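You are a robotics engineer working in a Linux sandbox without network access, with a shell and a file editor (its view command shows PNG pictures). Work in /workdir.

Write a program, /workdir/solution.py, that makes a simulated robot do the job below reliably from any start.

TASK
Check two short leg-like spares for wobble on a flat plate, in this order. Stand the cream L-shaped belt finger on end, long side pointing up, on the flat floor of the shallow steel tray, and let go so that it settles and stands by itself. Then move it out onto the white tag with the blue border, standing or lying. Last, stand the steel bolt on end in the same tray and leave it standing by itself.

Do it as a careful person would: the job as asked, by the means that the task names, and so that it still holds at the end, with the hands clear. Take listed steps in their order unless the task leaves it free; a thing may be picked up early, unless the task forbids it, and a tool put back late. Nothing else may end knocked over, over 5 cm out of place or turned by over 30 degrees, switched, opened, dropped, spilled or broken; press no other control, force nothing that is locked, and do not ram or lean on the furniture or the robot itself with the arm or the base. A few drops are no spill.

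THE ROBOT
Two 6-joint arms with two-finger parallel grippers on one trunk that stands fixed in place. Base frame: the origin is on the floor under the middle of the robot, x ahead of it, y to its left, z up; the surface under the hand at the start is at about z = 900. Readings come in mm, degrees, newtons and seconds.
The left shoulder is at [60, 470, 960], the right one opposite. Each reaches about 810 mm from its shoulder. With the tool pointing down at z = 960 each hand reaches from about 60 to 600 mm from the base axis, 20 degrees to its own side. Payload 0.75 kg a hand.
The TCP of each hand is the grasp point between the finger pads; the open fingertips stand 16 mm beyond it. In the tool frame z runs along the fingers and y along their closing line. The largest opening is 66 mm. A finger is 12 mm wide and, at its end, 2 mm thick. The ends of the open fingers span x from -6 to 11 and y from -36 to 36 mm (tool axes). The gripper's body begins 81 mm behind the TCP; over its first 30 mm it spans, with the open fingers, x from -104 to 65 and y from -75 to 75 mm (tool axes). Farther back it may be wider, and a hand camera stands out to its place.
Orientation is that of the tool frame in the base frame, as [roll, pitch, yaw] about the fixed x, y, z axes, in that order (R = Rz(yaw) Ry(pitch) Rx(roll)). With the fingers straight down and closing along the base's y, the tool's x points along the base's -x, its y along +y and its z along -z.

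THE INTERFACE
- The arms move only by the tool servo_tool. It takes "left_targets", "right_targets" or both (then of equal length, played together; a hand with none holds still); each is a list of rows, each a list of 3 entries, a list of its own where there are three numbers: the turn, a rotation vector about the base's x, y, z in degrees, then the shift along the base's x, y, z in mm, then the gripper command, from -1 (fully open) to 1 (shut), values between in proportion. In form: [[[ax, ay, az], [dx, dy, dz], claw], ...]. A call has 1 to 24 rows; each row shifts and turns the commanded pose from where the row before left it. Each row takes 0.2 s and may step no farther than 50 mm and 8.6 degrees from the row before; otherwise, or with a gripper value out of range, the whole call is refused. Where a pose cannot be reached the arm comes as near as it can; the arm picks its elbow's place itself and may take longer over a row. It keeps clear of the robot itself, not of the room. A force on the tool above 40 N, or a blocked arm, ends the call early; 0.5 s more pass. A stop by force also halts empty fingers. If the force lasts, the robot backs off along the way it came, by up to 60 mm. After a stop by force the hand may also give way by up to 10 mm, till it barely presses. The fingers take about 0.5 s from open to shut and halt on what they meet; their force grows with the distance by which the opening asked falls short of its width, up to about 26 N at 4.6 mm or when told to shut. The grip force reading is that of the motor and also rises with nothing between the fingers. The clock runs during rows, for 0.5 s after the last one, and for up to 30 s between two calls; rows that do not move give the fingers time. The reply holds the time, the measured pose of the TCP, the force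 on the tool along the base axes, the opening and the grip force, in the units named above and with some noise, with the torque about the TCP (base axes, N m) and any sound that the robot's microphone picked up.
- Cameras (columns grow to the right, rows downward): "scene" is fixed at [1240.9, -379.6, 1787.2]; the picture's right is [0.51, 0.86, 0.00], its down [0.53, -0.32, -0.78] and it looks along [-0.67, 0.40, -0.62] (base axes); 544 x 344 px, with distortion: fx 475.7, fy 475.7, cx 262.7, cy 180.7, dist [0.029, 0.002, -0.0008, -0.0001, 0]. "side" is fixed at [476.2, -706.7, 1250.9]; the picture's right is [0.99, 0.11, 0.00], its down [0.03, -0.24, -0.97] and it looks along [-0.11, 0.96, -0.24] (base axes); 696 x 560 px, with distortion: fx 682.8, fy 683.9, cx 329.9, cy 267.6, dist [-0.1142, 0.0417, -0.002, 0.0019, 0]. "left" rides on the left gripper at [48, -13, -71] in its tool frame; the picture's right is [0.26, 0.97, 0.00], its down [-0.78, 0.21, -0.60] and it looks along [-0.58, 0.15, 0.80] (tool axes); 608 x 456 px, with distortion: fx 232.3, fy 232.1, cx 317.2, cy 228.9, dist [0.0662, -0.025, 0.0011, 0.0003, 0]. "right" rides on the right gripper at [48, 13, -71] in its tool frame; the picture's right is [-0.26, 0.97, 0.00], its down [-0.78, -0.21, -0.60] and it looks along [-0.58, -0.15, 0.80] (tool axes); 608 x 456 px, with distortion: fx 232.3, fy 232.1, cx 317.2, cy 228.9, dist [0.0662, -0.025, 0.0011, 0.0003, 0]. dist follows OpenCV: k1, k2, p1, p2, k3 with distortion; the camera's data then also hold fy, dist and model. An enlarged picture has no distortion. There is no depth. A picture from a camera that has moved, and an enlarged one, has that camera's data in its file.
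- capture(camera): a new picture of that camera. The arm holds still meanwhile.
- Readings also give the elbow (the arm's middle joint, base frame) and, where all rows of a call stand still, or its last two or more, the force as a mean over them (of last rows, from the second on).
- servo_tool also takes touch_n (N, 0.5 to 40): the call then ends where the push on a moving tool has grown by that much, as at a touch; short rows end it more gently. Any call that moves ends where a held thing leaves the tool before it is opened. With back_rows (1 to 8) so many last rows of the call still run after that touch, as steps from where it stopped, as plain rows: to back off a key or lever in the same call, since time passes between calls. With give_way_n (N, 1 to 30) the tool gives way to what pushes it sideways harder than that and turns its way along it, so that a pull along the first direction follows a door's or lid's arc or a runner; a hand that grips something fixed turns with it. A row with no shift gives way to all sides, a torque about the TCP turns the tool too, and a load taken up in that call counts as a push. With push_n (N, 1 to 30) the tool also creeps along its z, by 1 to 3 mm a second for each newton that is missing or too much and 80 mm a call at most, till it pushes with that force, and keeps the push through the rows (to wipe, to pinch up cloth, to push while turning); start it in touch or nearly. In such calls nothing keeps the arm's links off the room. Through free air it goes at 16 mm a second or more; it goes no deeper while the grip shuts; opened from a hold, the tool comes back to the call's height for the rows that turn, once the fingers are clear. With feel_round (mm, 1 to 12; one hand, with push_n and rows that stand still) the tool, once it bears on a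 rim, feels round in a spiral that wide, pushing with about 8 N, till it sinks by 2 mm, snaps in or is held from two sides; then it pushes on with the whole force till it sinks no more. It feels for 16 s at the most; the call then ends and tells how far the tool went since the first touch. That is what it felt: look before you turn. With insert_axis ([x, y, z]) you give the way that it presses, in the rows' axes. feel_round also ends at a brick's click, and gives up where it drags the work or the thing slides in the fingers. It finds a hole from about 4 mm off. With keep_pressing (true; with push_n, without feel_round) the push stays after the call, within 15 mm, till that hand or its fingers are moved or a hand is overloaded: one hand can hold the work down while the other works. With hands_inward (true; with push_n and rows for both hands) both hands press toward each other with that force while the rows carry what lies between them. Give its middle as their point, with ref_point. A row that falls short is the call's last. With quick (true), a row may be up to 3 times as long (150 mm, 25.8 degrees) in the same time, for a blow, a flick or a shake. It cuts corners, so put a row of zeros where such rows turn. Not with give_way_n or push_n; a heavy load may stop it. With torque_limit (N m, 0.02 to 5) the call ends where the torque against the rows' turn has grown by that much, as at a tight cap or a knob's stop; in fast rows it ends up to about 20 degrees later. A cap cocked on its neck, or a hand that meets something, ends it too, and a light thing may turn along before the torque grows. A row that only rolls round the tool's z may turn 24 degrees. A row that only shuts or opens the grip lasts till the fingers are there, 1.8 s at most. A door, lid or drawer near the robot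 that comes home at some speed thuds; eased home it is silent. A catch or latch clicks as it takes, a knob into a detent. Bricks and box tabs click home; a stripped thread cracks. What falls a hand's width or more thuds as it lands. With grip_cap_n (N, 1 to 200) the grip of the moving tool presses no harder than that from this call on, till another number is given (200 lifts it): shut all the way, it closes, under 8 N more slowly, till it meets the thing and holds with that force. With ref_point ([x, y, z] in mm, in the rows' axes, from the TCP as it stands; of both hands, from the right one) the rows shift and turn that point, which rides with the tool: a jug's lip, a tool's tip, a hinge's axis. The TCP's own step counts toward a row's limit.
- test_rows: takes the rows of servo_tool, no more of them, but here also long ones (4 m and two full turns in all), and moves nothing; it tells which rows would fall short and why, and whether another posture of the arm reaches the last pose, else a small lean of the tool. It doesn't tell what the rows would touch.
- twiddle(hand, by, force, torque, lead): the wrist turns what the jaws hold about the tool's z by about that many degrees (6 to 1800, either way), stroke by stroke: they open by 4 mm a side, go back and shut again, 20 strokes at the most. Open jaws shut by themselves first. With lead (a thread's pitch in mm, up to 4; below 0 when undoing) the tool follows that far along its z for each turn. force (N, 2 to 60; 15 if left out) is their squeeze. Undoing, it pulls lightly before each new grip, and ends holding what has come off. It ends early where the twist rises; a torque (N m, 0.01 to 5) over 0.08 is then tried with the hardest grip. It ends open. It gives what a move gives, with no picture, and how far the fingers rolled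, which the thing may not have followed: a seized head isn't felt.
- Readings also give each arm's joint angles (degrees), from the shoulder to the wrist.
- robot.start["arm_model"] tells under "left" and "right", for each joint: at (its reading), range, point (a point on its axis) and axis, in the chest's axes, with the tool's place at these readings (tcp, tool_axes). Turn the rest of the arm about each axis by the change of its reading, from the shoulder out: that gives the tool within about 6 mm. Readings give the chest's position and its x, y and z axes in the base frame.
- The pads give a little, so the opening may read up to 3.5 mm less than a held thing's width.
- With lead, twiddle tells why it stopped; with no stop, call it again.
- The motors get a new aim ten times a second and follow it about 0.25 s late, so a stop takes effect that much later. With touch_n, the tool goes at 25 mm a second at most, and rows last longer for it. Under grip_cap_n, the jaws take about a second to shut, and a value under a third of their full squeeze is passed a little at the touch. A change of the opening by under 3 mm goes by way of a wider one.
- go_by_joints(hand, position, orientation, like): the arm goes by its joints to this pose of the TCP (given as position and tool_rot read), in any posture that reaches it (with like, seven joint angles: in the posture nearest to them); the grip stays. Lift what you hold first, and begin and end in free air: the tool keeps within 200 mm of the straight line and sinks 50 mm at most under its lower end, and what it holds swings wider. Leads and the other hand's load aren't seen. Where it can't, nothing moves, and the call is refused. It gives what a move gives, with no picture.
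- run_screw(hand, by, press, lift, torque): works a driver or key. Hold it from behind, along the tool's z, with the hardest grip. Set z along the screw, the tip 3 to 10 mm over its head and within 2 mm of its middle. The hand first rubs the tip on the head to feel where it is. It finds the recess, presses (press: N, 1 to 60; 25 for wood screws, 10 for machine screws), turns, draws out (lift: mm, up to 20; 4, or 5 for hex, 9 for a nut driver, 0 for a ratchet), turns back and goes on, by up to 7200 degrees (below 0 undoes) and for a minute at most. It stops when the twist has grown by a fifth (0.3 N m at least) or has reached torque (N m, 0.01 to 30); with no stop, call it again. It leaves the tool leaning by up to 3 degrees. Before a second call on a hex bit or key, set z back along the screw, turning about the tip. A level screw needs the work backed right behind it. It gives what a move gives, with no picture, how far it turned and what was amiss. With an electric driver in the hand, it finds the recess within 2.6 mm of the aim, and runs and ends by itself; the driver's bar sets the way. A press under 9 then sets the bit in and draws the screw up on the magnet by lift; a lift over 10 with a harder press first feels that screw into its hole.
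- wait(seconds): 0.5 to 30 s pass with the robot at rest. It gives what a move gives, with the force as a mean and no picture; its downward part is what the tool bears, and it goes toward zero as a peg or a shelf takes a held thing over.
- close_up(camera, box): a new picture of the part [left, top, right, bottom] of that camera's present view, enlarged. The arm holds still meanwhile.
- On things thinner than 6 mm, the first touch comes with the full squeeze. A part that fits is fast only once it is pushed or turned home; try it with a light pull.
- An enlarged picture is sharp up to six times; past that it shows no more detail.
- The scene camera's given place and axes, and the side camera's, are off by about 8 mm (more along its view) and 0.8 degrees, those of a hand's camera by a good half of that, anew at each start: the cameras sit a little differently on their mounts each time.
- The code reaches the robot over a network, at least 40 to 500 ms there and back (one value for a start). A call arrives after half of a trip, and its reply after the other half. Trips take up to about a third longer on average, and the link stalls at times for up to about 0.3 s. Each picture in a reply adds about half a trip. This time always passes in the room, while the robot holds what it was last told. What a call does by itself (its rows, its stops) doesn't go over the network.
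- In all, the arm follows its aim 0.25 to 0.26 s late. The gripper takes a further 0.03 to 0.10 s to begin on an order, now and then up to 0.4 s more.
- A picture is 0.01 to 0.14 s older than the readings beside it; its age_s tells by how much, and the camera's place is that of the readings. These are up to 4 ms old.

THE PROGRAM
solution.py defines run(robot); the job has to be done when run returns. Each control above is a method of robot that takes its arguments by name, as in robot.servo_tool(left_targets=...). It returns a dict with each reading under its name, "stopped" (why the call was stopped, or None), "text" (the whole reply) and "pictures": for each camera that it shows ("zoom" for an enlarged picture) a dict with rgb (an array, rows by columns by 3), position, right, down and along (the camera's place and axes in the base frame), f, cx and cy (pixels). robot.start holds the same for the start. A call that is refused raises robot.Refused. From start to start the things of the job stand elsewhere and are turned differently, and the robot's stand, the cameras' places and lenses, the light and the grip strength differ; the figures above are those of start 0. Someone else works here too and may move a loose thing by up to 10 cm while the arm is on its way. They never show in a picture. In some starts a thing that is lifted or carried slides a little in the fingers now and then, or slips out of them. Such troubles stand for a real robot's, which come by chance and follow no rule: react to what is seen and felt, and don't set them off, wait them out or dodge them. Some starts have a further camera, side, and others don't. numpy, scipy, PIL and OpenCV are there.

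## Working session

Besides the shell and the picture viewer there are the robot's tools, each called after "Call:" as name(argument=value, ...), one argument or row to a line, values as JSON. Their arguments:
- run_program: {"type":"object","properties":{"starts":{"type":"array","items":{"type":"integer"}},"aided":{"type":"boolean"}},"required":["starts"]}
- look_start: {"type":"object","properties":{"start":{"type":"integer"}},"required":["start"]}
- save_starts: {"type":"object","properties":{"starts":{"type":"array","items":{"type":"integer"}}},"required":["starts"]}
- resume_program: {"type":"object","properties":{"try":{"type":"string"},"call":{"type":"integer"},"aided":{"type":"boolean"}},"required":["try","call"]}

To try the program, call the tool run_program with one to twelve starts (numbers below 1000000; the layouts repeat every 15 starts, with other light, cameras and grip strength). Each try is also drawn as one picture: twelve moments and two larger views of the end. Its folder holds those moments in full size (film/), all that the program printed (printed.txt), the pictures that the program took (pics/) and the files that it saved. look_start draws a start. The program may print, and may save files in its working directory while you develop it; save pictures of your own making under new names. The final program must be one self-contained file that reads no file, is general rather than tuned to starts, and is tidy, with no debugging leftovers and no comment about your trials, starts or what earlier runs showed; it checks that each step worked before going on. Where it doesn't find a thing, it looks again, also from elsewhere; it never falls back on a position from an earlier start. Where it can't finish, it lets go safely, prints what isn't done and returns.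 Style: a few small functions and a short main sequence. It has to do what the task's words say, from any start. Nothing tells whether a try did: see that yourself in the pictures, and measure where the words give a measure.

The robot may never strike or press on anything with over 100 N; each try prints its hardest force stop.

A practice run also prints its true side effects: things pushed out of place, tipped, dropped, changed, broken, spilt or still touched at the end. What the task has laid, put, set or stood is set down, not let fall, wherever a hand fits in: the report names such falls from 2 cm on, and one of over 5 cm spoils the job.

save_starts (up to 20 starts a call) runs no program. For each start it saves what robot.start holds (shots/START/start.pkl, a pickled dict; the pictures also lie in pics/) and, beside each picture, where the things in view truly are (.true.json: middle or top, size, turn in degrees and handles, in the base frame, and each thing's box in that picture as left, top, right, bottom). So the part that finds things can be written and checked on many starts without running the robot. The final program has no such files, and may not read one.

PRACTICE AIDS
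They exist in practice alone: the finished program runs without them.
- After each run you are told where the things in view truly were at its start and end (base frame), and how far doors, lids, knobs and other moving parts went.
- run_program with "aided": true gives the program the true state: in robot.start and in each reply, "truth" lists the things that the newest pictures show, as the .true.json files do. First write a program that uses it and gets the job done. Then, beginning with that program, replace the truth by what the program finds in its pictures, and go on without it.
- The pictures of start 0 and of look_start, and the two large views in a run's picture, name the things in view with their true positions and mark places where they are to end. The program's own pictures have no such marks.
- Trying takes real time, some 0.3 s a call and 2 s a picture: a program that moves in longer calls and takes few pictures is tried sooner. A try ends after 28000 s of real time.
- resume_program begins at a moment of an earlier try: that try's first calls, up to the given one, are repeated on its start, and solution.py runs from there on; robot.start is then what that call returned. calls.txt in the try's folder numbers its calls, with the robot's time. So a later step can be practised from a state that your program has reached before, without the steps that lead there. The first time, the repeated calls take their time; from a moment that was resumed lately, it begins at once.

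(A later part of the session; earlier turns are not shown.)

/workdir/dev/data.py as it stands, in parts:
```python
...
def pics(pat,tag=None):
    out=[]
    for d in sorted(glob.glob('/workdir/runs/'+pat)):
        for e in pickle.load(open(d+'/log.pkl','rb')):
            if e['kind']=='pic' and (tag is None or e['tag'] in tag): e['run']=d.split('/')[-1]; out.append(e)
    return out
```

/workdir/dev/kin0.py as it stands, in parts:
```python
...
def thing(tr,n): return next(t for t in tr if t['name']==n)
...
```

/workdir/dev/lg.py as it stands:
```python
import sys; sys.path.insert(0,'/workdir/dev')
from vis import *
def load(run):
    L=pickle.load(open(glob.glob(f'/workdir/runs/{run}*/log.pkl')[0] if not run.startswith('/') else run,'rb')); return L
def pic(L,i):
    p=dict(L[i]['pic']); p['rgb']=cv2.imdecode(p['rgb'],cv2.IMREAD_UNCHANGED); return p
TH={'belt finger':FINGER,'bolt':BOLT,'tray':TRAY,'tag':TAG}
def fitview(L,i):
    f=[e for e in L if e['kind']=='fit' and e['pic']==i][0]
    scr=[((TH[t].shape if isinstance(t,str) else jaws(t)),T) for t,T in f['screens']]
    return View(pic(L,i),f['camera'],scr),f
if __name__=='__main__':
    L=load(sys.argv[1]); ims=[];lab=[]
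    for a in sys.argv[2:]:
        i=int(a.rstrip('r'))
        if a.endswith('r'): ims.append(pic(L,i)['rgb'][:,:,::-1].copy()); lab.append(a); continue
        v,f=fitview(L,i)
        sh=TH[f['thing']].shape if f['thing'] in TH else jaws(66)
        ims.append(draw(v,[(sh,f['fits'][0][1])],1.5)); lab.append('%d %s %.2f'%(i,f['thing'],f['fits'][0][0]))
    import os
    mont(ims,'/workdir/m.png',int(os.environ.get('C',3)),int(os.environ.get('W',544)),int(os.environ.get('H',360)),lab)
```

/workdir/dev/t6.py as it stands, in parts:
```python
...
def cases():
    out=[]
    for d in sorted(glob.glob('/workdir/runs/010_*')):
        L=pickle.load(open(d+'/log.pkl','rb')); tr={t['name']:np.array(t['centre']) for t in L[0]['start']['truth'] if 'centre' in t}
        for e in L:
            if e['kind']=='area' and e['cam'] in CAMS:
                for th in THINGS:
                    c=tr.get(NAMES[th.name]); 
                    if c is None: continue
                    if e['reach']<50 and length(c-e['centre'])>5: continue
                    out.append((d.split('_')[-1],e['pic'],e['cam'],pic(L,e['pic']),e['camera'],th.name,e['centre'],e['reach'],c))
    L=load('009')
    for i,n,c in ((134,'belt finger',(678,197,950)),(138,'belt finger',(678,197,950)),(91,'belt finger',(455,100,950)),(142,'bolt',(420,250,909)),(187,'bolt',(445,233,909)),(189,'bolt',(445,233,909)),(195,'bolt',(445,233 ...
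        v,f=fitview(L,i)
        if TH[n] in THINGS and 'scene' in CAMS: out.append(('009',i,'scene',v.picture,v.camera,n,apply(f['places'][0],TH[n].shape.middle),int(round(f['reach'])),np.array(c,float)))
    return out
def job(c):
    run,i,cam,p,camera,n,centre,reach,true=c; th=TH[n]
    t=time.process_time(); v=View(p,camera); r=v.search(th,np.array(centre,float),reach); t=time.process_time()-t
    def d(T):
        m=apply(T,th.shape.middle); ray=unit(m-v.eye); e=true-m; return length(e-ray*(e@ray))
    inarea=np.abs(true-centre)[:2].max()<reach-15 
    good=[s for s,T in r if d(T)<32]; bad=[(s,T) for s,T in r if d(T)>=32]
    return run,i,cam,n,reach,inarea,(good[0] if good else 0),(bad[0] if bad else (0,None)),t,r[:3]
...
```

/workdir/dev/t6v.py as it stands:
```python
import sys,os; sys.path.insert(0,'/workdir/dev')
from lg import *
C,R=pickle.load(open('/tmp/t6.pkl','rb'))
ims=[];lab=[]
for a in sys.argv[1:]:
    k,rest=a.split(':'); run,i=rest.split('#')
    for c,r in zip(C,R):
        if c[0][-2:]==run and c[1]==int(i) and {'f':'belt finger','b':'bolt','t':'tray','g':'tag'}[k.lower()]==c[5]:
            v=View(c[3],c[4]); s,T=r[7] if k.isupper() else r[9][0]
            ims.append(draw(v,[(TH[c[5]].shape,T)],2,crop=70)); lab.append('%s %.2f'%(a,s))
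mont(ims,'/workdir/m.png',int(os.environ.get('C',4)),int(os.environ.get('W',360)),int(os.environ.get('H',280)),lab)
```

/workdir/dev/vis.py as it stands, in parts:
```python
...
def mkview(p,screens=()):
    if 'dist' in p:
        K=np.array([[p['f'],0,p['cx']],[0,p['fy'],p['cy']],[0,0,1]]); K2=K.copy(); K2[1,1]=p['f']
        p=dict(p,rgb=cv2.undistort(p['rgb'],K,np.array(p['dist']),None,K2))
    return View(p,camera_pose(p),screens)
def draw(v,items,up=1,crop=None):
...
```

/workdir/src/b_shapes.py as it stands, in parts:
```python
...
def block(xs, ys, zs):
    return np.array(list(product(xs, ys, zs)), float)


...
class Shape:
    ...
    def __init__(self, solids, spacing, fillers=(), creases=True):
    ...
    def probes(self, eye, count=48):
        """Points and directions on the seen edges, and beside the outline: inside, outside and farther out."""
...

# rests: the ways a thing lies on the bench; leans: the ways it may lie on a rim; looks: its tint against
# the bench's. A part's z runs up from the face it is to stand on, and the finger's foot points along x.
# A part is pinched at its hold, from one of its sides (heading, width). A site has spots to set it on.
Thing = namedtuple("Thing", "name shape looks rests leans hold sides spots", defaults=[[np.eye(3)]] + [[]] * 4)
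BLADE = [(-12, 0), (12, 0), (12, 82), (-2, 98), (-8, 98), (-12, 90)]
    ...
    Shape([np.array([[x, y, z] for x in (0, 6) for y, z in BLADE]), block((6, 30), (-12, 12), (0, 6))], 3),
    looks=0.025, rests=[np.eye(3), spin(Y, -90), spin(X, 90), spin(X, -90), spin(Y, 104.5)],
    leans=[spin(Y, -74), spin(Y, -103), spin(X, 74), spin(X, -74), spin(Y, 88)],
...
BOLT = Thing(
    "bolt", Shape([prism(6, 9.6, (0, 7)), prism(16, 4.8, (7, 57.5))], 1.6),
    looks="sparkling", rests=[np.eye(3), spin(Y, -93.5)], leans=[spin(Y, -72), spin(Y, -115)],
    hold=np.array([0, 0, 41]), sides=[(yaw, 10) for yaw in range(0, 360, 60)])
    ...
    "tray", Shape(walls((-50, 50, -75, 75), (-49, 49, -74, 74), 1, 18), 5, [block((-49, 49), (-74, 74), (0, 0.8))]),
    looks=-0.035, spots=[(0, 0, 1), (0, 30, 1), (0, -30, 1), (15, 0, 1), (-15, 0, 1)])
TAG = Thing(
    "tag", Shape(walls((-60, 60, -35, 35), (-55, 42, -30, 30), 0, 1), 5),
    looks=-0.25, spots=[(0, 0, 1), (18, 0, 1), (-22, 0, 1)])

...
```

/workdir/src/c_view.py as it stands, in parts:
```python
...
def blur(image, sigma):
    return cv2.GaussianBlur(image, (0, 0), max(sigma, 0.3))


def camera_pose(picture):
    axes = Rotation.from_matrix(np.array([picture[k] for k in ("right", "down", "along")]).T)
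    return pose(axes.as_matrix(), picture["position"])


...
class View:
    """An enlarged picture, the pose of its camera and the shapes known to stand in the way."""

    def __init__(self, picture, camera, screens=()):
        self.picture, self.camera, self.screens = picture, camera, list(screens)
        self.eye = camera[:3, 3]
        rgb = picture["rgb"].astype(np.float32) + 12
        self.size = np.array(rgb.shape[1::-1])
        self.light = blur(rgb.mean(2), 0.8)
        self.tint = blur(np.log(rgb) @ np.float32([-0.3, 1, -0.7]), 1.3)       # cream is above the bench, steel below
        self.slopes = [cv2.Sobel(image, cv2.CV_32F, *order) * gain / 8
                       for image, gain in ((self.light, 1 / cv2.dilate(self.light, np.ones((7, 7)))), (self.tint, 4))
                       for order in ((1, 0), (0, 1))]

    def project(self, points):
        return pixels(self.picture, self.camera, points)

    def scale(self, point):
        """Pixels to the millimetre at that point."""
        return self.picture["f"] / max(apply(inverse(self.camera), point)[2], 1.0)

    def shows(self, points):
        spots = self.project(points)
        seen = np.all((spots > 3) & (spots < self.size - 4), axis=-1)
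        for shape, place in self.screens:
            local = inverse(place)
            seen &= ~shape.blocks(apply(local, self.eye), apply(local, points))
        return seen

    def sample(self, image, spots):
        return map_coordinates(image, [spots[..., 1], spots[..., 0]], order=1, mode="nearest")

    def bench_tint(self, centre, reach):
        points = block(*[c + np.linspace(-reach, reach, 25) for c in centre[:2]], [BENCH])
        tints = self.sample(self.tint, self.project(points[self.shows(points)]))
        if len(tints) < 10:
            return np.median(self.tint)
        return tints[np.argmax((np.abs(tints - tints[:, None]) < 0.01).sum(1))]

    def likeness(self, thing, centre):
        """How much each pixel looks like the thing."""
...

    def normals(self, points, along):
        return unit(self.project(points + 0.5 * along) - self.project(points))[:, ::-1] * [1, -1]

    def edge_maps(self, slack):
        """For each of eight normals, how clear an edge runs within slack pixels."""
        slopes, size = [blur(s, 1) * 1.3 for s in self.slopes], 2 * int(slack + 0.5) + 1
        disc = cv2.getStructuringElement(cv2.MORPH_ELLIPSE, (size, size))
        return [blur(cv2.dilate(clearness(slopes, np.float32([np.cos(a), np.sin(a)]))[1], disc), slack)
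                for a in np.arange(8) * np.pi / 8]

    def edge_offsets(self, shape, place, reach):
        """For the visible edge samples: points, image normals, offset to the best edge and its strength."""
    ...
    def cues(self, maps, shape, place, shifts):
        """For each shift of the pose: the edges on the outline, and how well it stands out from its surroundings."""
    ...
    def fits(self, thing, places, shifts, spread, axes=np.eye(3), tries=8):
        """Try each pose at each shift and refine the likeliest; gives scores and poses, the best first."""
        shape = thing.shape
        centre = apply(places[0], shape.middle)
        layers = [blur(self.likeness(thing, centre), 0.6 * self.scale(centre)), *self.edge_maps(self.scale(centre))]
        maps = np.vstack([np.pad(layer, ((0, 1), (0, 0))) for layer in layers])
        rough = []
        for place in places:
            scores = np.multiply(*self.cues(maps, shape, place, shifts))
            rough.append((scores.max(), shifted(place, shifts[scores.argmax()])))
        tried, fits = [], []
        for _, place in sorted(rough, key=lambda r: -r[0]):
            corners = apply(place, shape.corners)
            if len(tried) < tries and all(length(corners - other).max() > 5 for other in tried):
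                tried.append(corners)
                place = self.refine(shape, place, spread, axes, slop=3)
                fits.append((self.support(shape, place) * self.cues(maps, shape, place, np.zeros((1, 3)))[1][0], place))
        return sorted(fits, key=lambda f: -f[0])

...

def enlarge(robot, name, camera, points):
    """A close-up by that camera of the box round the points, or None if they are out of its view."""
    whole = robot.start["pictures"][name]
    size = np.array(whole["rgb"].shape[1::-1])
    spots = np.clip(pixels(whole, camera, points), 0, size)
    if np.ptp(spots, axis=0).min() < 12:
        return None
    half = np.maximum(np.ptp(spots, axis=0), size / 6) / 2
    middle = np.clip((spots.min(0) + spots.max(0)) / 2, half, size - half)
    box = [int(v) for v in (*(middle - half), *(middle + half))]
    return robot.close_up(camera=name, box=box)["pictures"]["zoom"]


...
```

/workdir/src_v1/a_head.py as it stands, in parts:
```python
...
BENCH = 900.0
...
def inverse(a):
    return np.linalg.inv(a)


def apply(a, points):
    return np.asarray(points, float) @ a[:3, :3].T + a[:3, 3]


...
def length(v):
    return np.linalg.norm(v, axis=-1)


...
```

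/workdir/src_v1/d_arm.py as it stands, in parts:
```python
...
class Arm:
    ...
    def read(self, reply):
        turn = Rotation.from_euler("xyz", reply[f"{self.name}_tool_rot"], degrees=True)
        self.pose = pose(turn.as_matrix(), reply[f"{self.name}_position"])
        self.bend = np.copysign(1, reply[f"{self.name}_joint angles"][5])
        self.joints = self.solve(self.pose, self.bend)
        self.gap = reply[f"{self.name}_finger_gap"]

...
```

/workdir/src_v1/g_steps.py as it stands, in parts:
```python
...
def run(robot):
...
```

View /workdir/m.png

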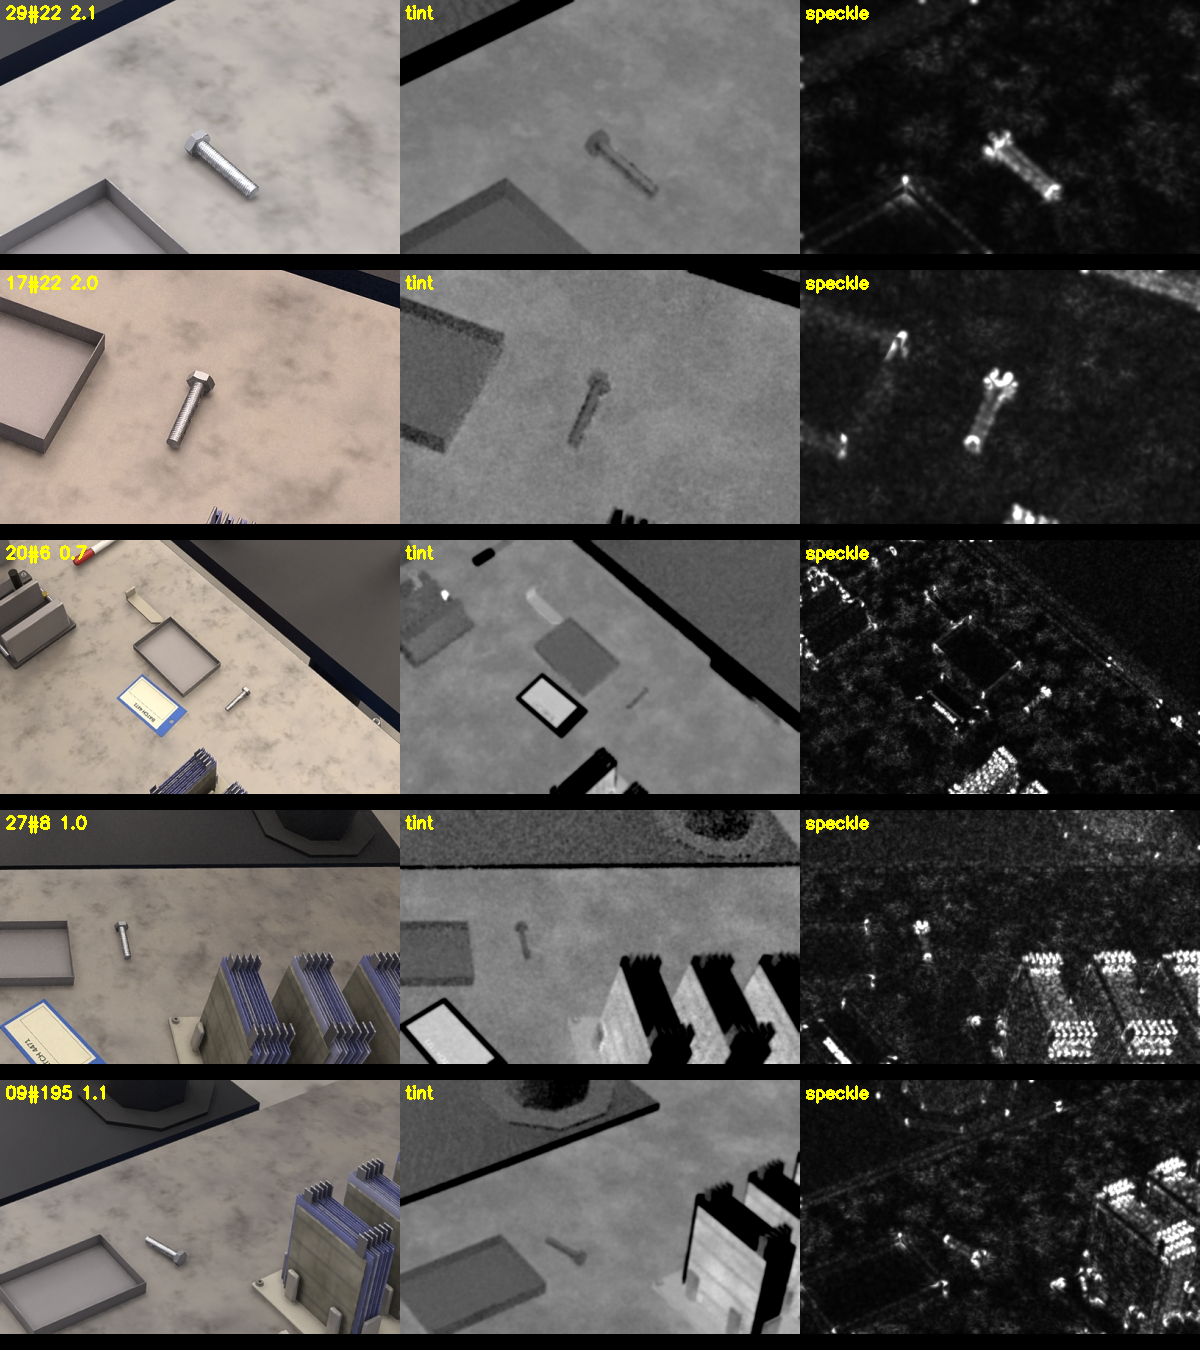

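```bash
cd /workdir/dev && cat > t8.py <<'EOF'
import sys; sys.path.insert(0,'/workdir/dev')
from lg import *
def stat(v,th,T):
    g=th.shape.probes(apply(inverse(T),v.eye),200); c=apply(T,th.shape.middle); b=v.bench_tint(c,200); o=[]
    for k in (1,2):
        P=apply(T,g[k][0]); P=P[v.shows(P)]; o.append(np.percentile(v.sample(v.tint,v.project(P))-b,[10,50,90])*1000)
    return 'in %4.0f %4.0f %4.0f | out %4.0f %4.0f %4.0f'%(*o[0],*o[1])
C,R=pickle.load(open('/tmp/t6.pkl','rb'))
for c,r in zip(C,R):
    if c[7]<50 and c[0]!='009': print(c[0],c[5][:4],stat(View(c[3],c[4]),TH[c[5]],r[9][0][1]))
L=load('009')
for e in L:
    if e['kind']=='fit' and e['thing'] in TH and e['fits'][0][0]>0.62 and e['pic']>50 and e['pic']<186:
        v,f=fitview(L,e['pic']); print(e['pic'],L[e['pic']]['args']['camera'],e['thing'][:4],stat(v,TH[e['thing']],e['fits'][0][1]))
EOF
python3 t8.py
```

```text
start17 belt in    8   23   41 | out  -10   -3    6
start17 bolt in  -48  -36  -23 | out   -6    0    4
start18 belt in   16   21   26 | out   -8   -2    6
start18 bolt in  -54  -36  -23 | out   -5    0    5
start20 belt in   16   23   35 | out   -7   -2    7
start20 bolt in  -38  -24   -7 | out   -4    1    6
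start23 belt in   16   23   32 | out  -13    1    5
start23 bolt in  -35  -25    2 | out   -6    0    5
start27 belt in   12   20   32 | out   -5    1    7
start27 bolt in  -53  -40  -28 | out   -8    0    7
start29 belt in   10   17   21 | out   -7   -3    2
start29 bolt in  -37  -28  -10 | out   -5   -0    4
55 left belt in   18   22   33 | out   -6   -2    8
58 left belt in   20   23   42 | out   -8   -2    4
66 left belt in   19   24   39 | out  -27   -0    5
72 left belt in   30   35   45 | out  -32  -24   10
74 left tray in  -30  -24  -17 | out  -12    1    8
77 left belt in   43   47   55 | out  -20  -10   25
82 left belt in   51   56   65 | out  -14   -3   31
89 scene tray in  -44  -32  -24 | out   -6    3    8
91 scene belt in    6   16   24 | out  -41  -27    3
93 scene tag in -267 -255 -239 | out   -6    6   49
95 scene belt in    2   14   21 | out  -39  -28    2
100 left belt in   34   38   49 | out  -27  -15   20
103 left belt in   47   53   63 | out  -28   -6   35
108 left belt in   32   39   48 | out  -26  -20    6
113 left belt in   37   44   56 | out  -95    4   65
115 left tag in -272 -239 -198 | out  -12   16   73
118 left belt in   37   44   59 | out -215    6   69
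125 left belt in   37   44   71 | out  -32   10   73
132 scene tag in -269 -257 -186 | out   -6    9   53
136 scene tag in -270 -258 -193 | out   -7    8   52
140 scene tray in  -45  -33  -26 | out   -5    3    8
144 scene bolt in  -35  -28  -22 | out   -3    2    7
146 scene bolt in  -47  -35  -28 | out   -5    1    6
151 left bolt in  -46  -34  -25 | out   -7    0    5
154 left bolt in  -45  -32  -24 | out   -9    2    6
162 left bolt in  -48  -29  -23 | out   -2    6   11
169 left bolt in  -49  -28   -7 | out  -18   -9    0
172 left bolt in  -48  -31  -22 | out  -24  -12   -1
179 left bolt in  -48  -33  -27 | out  -34  -15   -2
185 scene tray in  -45  -33  -28 | out   -5    3    8
```

```bash
cd /workdir/dev && cat > t8.py <<'EOF'
import sys; sys.path.insert(0,'/workdir/dev')
from lg import *
L=load('009'); o={}
for e in L:
    if e['kind']=='fit' and e['thing'] in TH and e['pic']<200:
        v,f=fitview(L,e['pic']); c=apply(e['places'][0],TH[e['thing']].shape.middle)
        o.setdefault(L[e['pic']]['args']['camera'],[]).append('%d:%.0f'%(e['pic'],1000*v.bench_tint(c,200)))
for k in o: print(k,' '.join(o[k]))
for d in sorted(glob.glob('/workdir/runs/010_*')):
    L=pickle.load(open(d+'/log.pkl','rb'))
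    for cam in ('scene','side'):
        print(d[-2:],cam,' '.join('%.0f'%(1000*View(pic(L,e['pic']),e['camera']).bench_tint(np.array(e['centre'],float),200)) for e in L if e['kind']=='area' and e['cam']==cam))
EOF
python3 t8.py
```

```text
scene 4:14 6:15 8:16 10:15 12:15 14:14 16:16 18:16 20:14 22:15 24:16 26:15 28:16 30:17 32:14 34:15 36:15 38:17 40:16 42:16 46:15 48:15 89:14 91:14 93:16 95:14 132:17 134:16 136:16 138:16 140:14 142:14 144:15 146:16 185:14 187:15 189:14 191:15 193:16 195:16 197:14 199:14
left 55:19 58:19 66:19 72:11 74:5 77:-2 82:-12 100:12 103:-5 108:8 113:7 115:4 118:4 125:3 151:19 154:18 162:22 169:16 172:17 179:20
17 scene 22 22 21 23 21 22 21 22 22 22
17 side 32 29 29 30 28 31 31 70 36 27
18 scene 9 8 8 9 9 9 10 10 10 8
18 side 20 20 19 16 18 17 15 13 20 16
20 scene 43 40 41 44 42 40 40 43 42 41
20 side 44 42 44 43 44 44 43 44 43 41
23 scene 45 44 43 44 42 42 42 43 44 44
23 side 26 27 26 28 27 27 28 62 27 26
27 scene 31 31 31 31 30 30 32 70 31 32
27 side 23 21 16 22 -14 20 17 54 22 16
29 scene 9 7 7 10 9 7 9 10 7 8
29 side 28 28 27 26 25 25 26 26 28 24
```

```bash
cd /workdir/dev && cat > t8.py <<'EOF'
import sys; sys.path.insert(0,'/workdir/dev')
from lg import *
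for s in (0,17,18,1,2,3,4,5,6,7,8,9,10,11,12,13,14,15,16,19):
    st=pickle.load(open(f'/workdir/shots/{s}/start.pkl','rb')); o=[]
    for n,p in st['pictures'].items():
        v=View(p,camera_pose(p)); P=block(np.arange(340,700,10),np.arange(-450,451,10),[BENCH]); t=v.sample(v.tint,v.project(P[v.shows(P)]))
        if len(t)<5: o.append(n+' none'); continue
        c=(np.abs(t-t[:,None])<0.008).sum(1); m=t[c.argmax()]; far=np.abs(t-m)>0.02
        o.append('%s %3.0f (%4d %.2f %.2f)'%(n,1000*m,len(t),c.max()/len(t),c[far].max()/len(t) if far.any() else 0))
    print(s,' '.join(o))
EOF
python3 t8.py; ls ../runs/010_start17/pics | head -5
```

```text
0 scene  14 (3023 0.65 0.13) right -12 (2613 0.34 0.33) left   7 (2194 0.51 0.16) side  14 (2482 0.47 0.19)
17 scene  23 (2876 0.59 0.12) right  19 (2313 0.37 0.36) left  11 (2738 0.37 0.22) side  26 (2834 0.28 0.18)
18 scene   8 (3248 0.62 0.09) right   2 (2279 0.41 0.29) left  -5 (2844 0.40 0.36) side  17 (3023 0.63 0.11)
1 scene  19 (2232 0.65 0.08) right   4 (2712 0.34 0.23) left   8 (2374 0.45 0.19) side  16 (2440 0.44 0.20)
2 scene  46 (3239 0.49 0.12) right  20 (1680 0.37 0.32) left  19 (2778 0.42 0.19) side  19 (3170 0.52 0.15)
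3 scene  16 (2147 0.68 0.14) right  14 (1927 0.42 0.25) left  10 (2761 0.44 0.27) side   6 (2354 0.59 0.17)
4 scene  34 (3215 0.50 0.15) right   7 (2724 0.40 0.28) left  12 (2367 0.41 0.24) side  40 (2477 0.58 0.14)
5 scene  15 (2398 0.56 0.08) right  28 (2291 0.40 0.28) left  10 (2896 0.40 0.23) side  25 (3276 0.39 0.13)
6 scene  36 (2950 0.28 0.18) right  25 (2271 0.39 0.38) left  14 (2781 0.40 0.31) side  38 (3199 0.56 0.12)
7 scene  56 (1969 0.62 0.09) right  33 (2575 0.37 0.34) left  38 (2287 0.44 0.15) side  52 (2416 0.53 0.15)
8 scene  39 (3146 0.62 0.08) right  17 (1330 0.40 0.29) left  19 (2781 0.42 0.23) side  43 (3219 0.52 0.11)
9 scene  59 (2607 0.56 0.14) right  43 (2695 0.35 0.26) left  54 (2108 0.49 0.16) side  71 (2322 0.46 0.16)
10 scene  23 (3146 0.51 0.12) right   9 (2175 0.40 0.32) left  20 (2697 0.43 0.22) side  26 (2610 0.39 0.13)
11 scene  18 (2556 0.51 0.20) right   9 (2647 0.38 0.37) left   8 (1642 0.42 0.20) side  13 (2953 0.44 0.16)
12 scene  29 (2649 0.56 0.14) right  22 (2282 0.42 0.30) left  17 (2733 0.41 0.19) side   8 (2218 0.50 0.17)
13 scene  44 (3083 0.59 0.14) right  17 (2687 0.36 0.24) left  27 (2036 0.35 0.27) side  20 (3008 0.45 0.14)
14 scene  14 (2498 0.59 0.08) right  13 (2239 0.36 0.35) left  -1 (2748 0.41 0.24) side   5 (2448 0.48 0.14)
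15 scene  36 (3219 0.63 0.15) right  -8 (2745 0.34 0.29) left  32 (2391 0.45 0.26) side  53 (3156 0.38 0.17)
16 scene   6 (2128 0.47 0.17) right   6 (2782 0.37 0.25) left  -3 (1937 0.48 0.20) side  13 (2556 0.45 0.16)
19 scene  27 (3174 0.60 0.14) right  -7 (2768 0.35 0.28) left  12 (2406 0.42 0.23) side  17 (2333 0.58 0.13)
000_left.json
000_left.png
000_right.json
000_right.png
000_scene.json
```

```bash
cd /workdir/dev && cat > t8.py <<'EOF'
import sys; sys.path.insert(0,'/workdir/dev')
from lg import *
def neutral(p):
    v=View(p,camera_pose(p)); P=block(np.arange(340,700,10),np.arange(-450,451,10),[BENCH]); uv=v.project(P[v.shows(P)]); t=v.sample(v.tint,uv); l=v.sample(v.light,uv)
    t=t[l>0.6*np.percentile(l,85)]
    c=(np.abs(t-t[:,None])<0.008).sum(1); m=t[c.argmax()]; far=np.abs(t-m)>0.02
    return '%3.0f/%3.0f (%4d %.2f %.2f)'%(1000*m,1000*np.median(t),len(t),c.max()/len(t),c[far].max()/len(t) if far.any() else 0)
for s in (0,17,18,2,6,11,16):
    st=pickle.load(open(f'/workdir/shots/{s}/start.pkl','rb'))
    print(s,' '.join(n+' '+neutral(p) for n,p in st['pictures'].items()))
for e in pics('007*'):
    if e['tag'] in('finger70','finger70z','bolt60','bolt60z'):
        v=mkview(e['pic']); c=[t for t in e['truth'] if t['name']=='spare belt finger' or t['name']=='bolt']
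        print(e['run'],e['tag'],e['cam'],'%.0f'%(1000*v.bench_tint(e['T'][:3,3],200)))
EOF
python3 t8.py
```

```text
0 scene  14/ 13 (2562 0.75 0.09) right   9/  9 (1304 0.62 0.12) left  10/ 10 (1315 0.62 0.07) side  14/ 13 (1914 0.60 0.11)
17 scene  23/ 22 (2383 0.70 0.08) right  22/ 19 (1383 0.60 0.18) left  11/ 13 (1470 0.50 0.09) side  26/ 27 (1804 0.41 0.20)
18 scene   8/  7 (2760 0.72 0.09) right   3/  2 (1290 0.67 0.08) left  -5/ -5 (1549 0.65 0.10) side  17/ 17 (2595 0.72 0.08)
2 scene  46/ 46 (2395 0.64 0.09) right  23/ 21 (1038 0.57 0.18) left  20/ 22 (1446 0.57 0.09) side  19/ 19 (2599 0.62 0.12)
6 scene  36/ 30 (2306 0.36 0.18) right  25/ 23 (1334 0.64 0.18) left  15/ 16 (1440 0.70 0.09) side  38/ 38 (2715 0.65 0.09)
11 scene  18/ 15 (2241 0.58 0.21) right  11/  9 (1348 0.73 0.08) left  10/  9 (1092 0.57 0.13) side  13/ 11 (2001 0.62 0.13)
16 scene   6/  6 (1713 0.57 0.12) right  15/ 12 (1406 0.53 0.18) left  -2/ -1 (1211 0.62 0.08) side  13/ 12 (1633 0.68 0.11)
007_start11 finger70 left 10
007_start11 finger70z left 13
007_start11 bolt60 left 9
007_start11 bolt60z left 11
007_start16 finger70 left 5
007_start16 finger70z left 6
007_start16 bolt60 left 4
007_start16 bolt60z left 6
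007_start6 finger70 right 30
007_start6 finger70z right 30
007_start6 bolt60 left 11
007_start6 bolt60z left 12
```

```bash
cd /workdir && python3 - <<'EOF'
s=open('src/c_view.py').read()
old=s[s.index('    def bench_tint('):s.index('    def normals(')]
new='''    def likeness(self, thing, scale):
        """How much each pixel looks like the thing."""
        if thing.tint is None:
            return np.clip(2 - 3 * self.light / np.percentile(self.light, 90), 0, 1)
        share = self.tint / thing.tint
        alike = np.clip(np.minimum(share / 0.7, (2.6 - share) / 0.6), 0, 1)
        if thing is BOLT:       # its thread glitters, unlike the tray
            alike *= 0.3 + 0.7 * blur(np.minimum(np.hypot(*self.slopes[:2]) / 0.06, 1), 0.7 * scale)
        return blur(alike, 0.6 * scale)

'''
s=s.replace(old,new)
s=s.replace('''    def __init__(self, picture, camera, screens=()):''','''    def __init__(self, picture, camera, neutral=0.0, screens=()):''')
s=s.replace('''blur(np.log(rgb) @ np.float32([-0.3, 1, -0.7]), 1.3)       # cream is above the bench, steel below''','''blur(np.log(rgb) @ np.float32([-0.3, 1, -0.7]), 1.3) - np.float32(neutral)''')
s=s.replace('''layers = [blur(self.likeness(thing, centre), 0.6 * self.scale(centre)), *self.edge_maps(self.scale(centre))]''','''layers = [self.likeness(thing, self.scale(centre)), *self.edge_maps(self.scale(centre))]''')
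s=s.replace('''def enlarge(robot''','''def bench_tint(picture):
    """The tint in which a camera shows the bare bench, from one of its whole pictures."""
    view = View(picture, camera_pose(picture))
    points = block(range(340, 700, 10), range(-450, 451, 10), [BENCH])
    spots = view.project(points[view.shows(points)])
    light = view.sample(view.light, spots)
    return np.median(view.sample(view.tint, spots)[light > 0.6 * np.percentile(light, 85)])


def enlarge(robot''')
open('src/c_view.py','w').write(s)
s=open('src/b_shapes.py').read()
s=s.replace('name shape looks rests','name shape tint rests').replace('looks=0.025','tint=0.023').replace('looks="sparkling"','tint=-0.031').replace('looks=-0.035','tint=-0.031').replace('looks=-0.25','tint=-0.25').replace('looks: its tint against','tint: its colour against')
open('src/b_shapes.py','w').write(s)
s=open('dev/lg.py').read()
s=s.replace('''def load(run):
    L=pickle.load(open(glob.glob(f'/workdir/runs/{run}*/log.pkl')[0] if not run.startswith('/') else run,'rb')); return L
''','''def load(run):
    d=sorted(glob.glob(f'/workdir/runs/{run}*'))[0] if not run.startswith('/') else run
    L=pickle.load(open(d+'/log.pkl','rb')); L[0]['neutral']={}
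    for n,p in L[0]['start']['pictures'].items():
        L[0]['neutral'][n]=bench_tint(dict(p,rgb=cv2.imread(f'{d}/pics/000_{n}.png')[:,:,::-1]))
    return L
''').replace("p['rgb']=cv2.imdecode(p['rgb'],cv2.IMREAD_UNCHANGED); return p","p['rgb']=cv2.imdecode(p['rgb'],cv2.IMREAD_UNCHANGED); p['neutral']=L[0]['neutral'][L[i]['args']['camera']]; return p").replace("return View(pic(L,i),f['camera'],scr),f","p=pic(L,i); return View(p,f['camera'],p['neutral'],scr),f")
open('dev/lg.py','w').write(s)
s=open('dev/t6.py').read()
s=s.replace("L=pickle.load(open(d+'/log.pkl','rb'));","L=load(d);").replace("View(p,camera)","View(p,camera,p['neutral'])").replace("r[:3]","r[:6]").replace("(678,197,950)","(678,197,950)")
s=s.replace("good=[s for s,T in r if d(T)<32]; bad=[(s,T) for s,T in r if d(T)>=32]","""up=true[2]>940
    def ok(T): return d(T)<40 and ((T[2,2]>0.95) if up else (T[1,2]>0.95 if n=='belt finger' else abs(T[0,2])>0.9 and T[0,2]*(1 if true[0]!=445 else -1)>0 if n=='bolt' else True))
    good=[s for s,T in r if ok(T)]; bad=[(s,T) for s,T in r if not ok(T) and (d(T)>25 or not good or s>good[0])]""")
s=s.replace("inarea=np.abs(true-centre)[:2].max()<reach-15 ","inarea=np.abs(true-centre)[:2].max()<reach-15 or (reach<50 and i<199)")
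open('dev/t6.py','w').write(s)
s=open('dev/t6v.py').read().replace("View(c[3],c[4])","View(c[3],c[4],c[3]['neutral'])"); open('dev/t6v.py','w').write(s)
s=open('dev/vis.py').read().replace("View(p,camera_pose(p),screens)","View(p,camera_pose(p),0,screens)"); open('dev/vis.py','w').write(s)
EOF
cd dev && time python3 t6.py scene fb
```

```text
belt finger time 2.4
  near true : 0.62(18#20) 0.65(27#20) 0.69(17#20) 0.69(23#20) 0.71(20#20) 0.72(29#20) 0.72(09#138) 0.73(09#134) 0.79(09#91)
  near false: 0.71(09#91) 0.59(23#20) 0.50(09#134) 0.48(09#138) 0.48(29#20) 0.00(17#20)
  wide true : 0.58(23#4) 0.59(18#4) 0.60(17#4) 0.60(20#4) 0.62(27#4) 0.64(29#4)
  wide false: 0.62(23#14) 0.54(18#18) 0.53(17#10) 0.51(18#16) 0.50(17#18) 0.50(27#16)
bolt time 1.2
  near true : 0.50(29#22) 0.54(09#142) 0.55(20#22) 0.56(23#22) 0.57(09#187) 0.62(18#22) 0.67(27#22) 0.68(17#22)
  near false: 0.40(09#142) 0.31(27#22) 0.19(09#203) 0.18(09#207) 0.16(09#199) 0.00(17#22)
  wide true : 0.41(29#8) 0.44(18#8) 0.45(23#8) 0.46(09#189) 0.46(23#6) 0.49(20#6) 0.51(27#8) 0.54(20#8) 0.55(09#195) 0.56(17#8)
  wide false: 0.54(23#12) 0.47(18#6) 0.47(29#8) 0.47(09#189) 0.47(18#14) 0.46(29#6)
real	1m55.207s
user	3m30.011s
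sys	0m0.572s
```

```bash
cd /workdir/dev && cat > t9.py <<'EOF'
import sys; sys.path.insert(0,'/workdir/dev')
from lg import *
C,R=pickle.load(open('/tmp/t6.pkl','rb'))
rows=[]
for c,r in zip(C,R):
    v=View(c[3],c[4],c[3]['neutral']); th=TH[c[5]]; sh=th.shape
    cen=np.array(c[6],float); sc=v.scale(cen)
    maps=np.vstack([np.pad(l,((0,1),(0,0))) for l in [v.likeness(th,sc),*v.edge_maps(sc)]])
    for k,(s,T) in enumerate(r[9][:4]):
        if s<0.33: continue
        true=(s==r[6])
        if not true and r[6]>0 and length(apply(T,sh.middle)-apply([t for q,t in r[9] if q==r[6]][0] if any(q==r[6] for q,t in r[9]) else T,sh.middle))<12: continue
        v.cues(maps,sh,T,np.zeros((1,3))); e,i,o,b=v.dbg
        tol=max(1.2,0.4*v.scale(apply(T,sh.middle))); P,N,off,st=v.edge_offsets(sh,T,np.ceil(2*tol)); w=st*np.exp(-.5*(off/tol)**2)
        uv=v.project(P); uv-=uv.mean(0); U=np.linalg.svd(uv,full_matrices=False)[0]; 
        sec=(np.arctan2(U[:,1],U[:,0])/np.pi*3+3).astype(int)%6
        ss=np.array([w[sec==k].mean() if (sec==k).any() else w.mean() for k in range(6)])
        g=sh.probes(apply(inverse(T),v.eye))[1]; uvi=v.project(apply(T,g[0])); det=np.minimum(v.sample(np.hypot(*v.slopes[:2]),uvi)/0.06,1).mean()
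        rows.append((c[5],true,c[7]<50,'%s#%d'%(c[0][-2:],c[1]),s,w.mean(),np.sort(ss)[0],np.sort(ss)[:3].mean(),i,o,b,det))
pickle.dump(rows,open('/tmp/t9.pkl','wb'))
print('score supp min low3 in out busy detail')
for n in ('belt finger','bolt'):
    for t in (True,False):
        rs=sorted([r for r in rows if r[0]==n and r[1]==t],key=lambda r:r[4] if t else -r[4])
        print(n,t,len(rs))
        for r in rs[:13]: print('  ','N' if r[2] else 'w',r[3],' '.join('%.2f'%x for x in r[4:]))
EOF
python3 t9.py
```

```text
score supp min low3 in out busy detail
belt finger True 19
   w 27#6 0.44 0.53 0.36 0.44 0.71 0.32 0.32 0.51
   w 17#6 0.46 0.60 0.30 0.45 0.60 0.19 0.38 0.67
   w 18#6 0.55 0.66 0.47 0.55 0.79 0.20 0.32 0.61
   w 23#4 0.58 0.72 0.55 0.62 0.91 0.17 0.35 0.70
   w 18#4 0.59 0.83 0.67 0.78 0.96 0.17 0.44 0.65
   w 17#4 0.60 0.80 0.64 0.68 0.88 0.10 0.39 0.66
   w 20#4 0.60 0.76 0.63 0.69 0.93 0.14 0.36 0.70
   N 18#20 0.62 0.83 0.74 0.77 0.99 0.15 0.41 0.59
   w 27#4 0.62 0.85 0.78 0.80 0.99 0.22 0.42 0.58
   w 29#4 0.64 0.81 0.69 0.73 0.90 0.07 0.35 0.53
   w 29#6 0.65 0.81 0.69 0.74 0.87 0.09 0.35 0.51
   N 27#20 0.65 0.85 0.77 0.80 0.97 0.24 0.38 0.37
   N 17#20 0.69 0.78 0.64 0.68 0.85 0.10 0.27 0.52
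belt finger False 103
   N 20#20 0.65 0.70 0.43 0.53 0.99 0.18 0.21 0.55
   N 20#20 0.65 0.70 0.41 0.52 0.99 0.18 0.21 0.55
   N 23#20 0.64 0.66 0.40 0.50 1.00 0.21 0.19 0.56
   N 23#20 0.63 0.66 0.41 0.50 1.00 0.22 0.20 0.56
   N 20#20 0.63 0.66 0.39 0.49 0.90 0.15 0.19 0.60
   w 23#14 0.62 0.65 0.02 0.26 0.54 0.16 0.21 0.45
   N 17#20 0.61 0.67 0.47 0.52 0.86 0.14 0.23 0.54
   N 17#20 0.61 0.66 0.42 0.52 0.84 0.07 0.22 0.58
   w 23#14 0.61 0.65 0.02 0.24 0.56 0.16 0.21 0.42
   N 29#20 0.61 0.68 0.46 0.55 0.73 0.14 0.26 0.57
   N 23#20 0.59 0.62 0.28 0.49 0.66 0.24 0.19 0.49
   N 29#20 0.59 0.65 0.44 0.52 0.79 0.07 0.24 0.54
   N 27#20 0.58 0.75 0.52 0.64 0.97 0.20 0.37 0.37
bolt True 18
   w 29#8 0.41 0.57 0.43 0.49 0.65 0.12 0.43 0.79
   w 18#8 0.44 0.60 0.38 0.48 0.74 0.15 0.42 0.84
   w 23#8 0.45 0.60 0.42 0.52 0.65 0.06 0.41 0.86
   w 09#189 0.46 0.51 0.33 0.40 0.63 0.13 0.25 0.80
   w 23#6 0.46 0.62 0.50 0.53 0.67 0.04 0.40 0.96
   w 20#6 0.49 0.70 0.56 0.61 0.64 0.03 0.44 0.97
   N 29#22 0.50 0.58 0.41 0.52 0.60 0.03 0.30 0.49
   w 27#8 0.51 0.66 0.56 0.60 0.87 0.05 0.38 0.92
   N 09#142 0.54 0.61 0.47 0.57 0.66 0.02 0.27 0.50
   w 20#8 0.54 0.75 0.63 0.65 0.72 0.01 0.43 0.98
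   N 20#22 0.55 0.61 0.42 0.52 0.56 0.03 0.26 0.62
   w 09#195 0.55 0.69 0.33 0.57 0.76 0.03 0.35 0.66
   w 17#8 0.56 0.78 0.62 0.68 0.70 0.06 0.44 0.98
bolt False 102
   N 23#22 0.55 0.63 0.34 0.53 0.53 0.03 0.28 0.70
   w 23#12 0.54 0.61 0.32 0.51 0.77 0.31 0.26 0.83
   w 23#12 0.54 0.60 0.37 0.50 0.76 0.31 0.25 0.79
   w 23#12 0.53 0.62 0.33 0.52 0.77 0.30 0.30 0.80
   w 23#12 0.52 0.57 0.36 0.48 0.75 0.29 0.24 0.83
   N 20#22 0.51 0.61 0.44 0.54 0.63 0.04 0.31 0.67
   w 18#6 0.47 0.61 0.41 0.46 0.57 0.25 0.31 0.46
   w 29#8 0.47 0.52 0.21 0.35 0.67 0.32 0.23 0.63
   w 09#189 0.47 0.53 0.12 0.34 0.62 0.32 0.15 0.49
   w 09#189 0.47 0.49 0.25 0.40 0.67 0.29 0.19 0.61
   w 18#14 0.47 0.61 0.41 0.47 0.55 0.24 0.32 0.44
   w 17#8 0.46 0.63 0.44 0.50 0.58 0.14 0.42 0.90
   w 17#8 0.46 0.57 0.13 0.39 0.51 0.16 0.33 0.86
```

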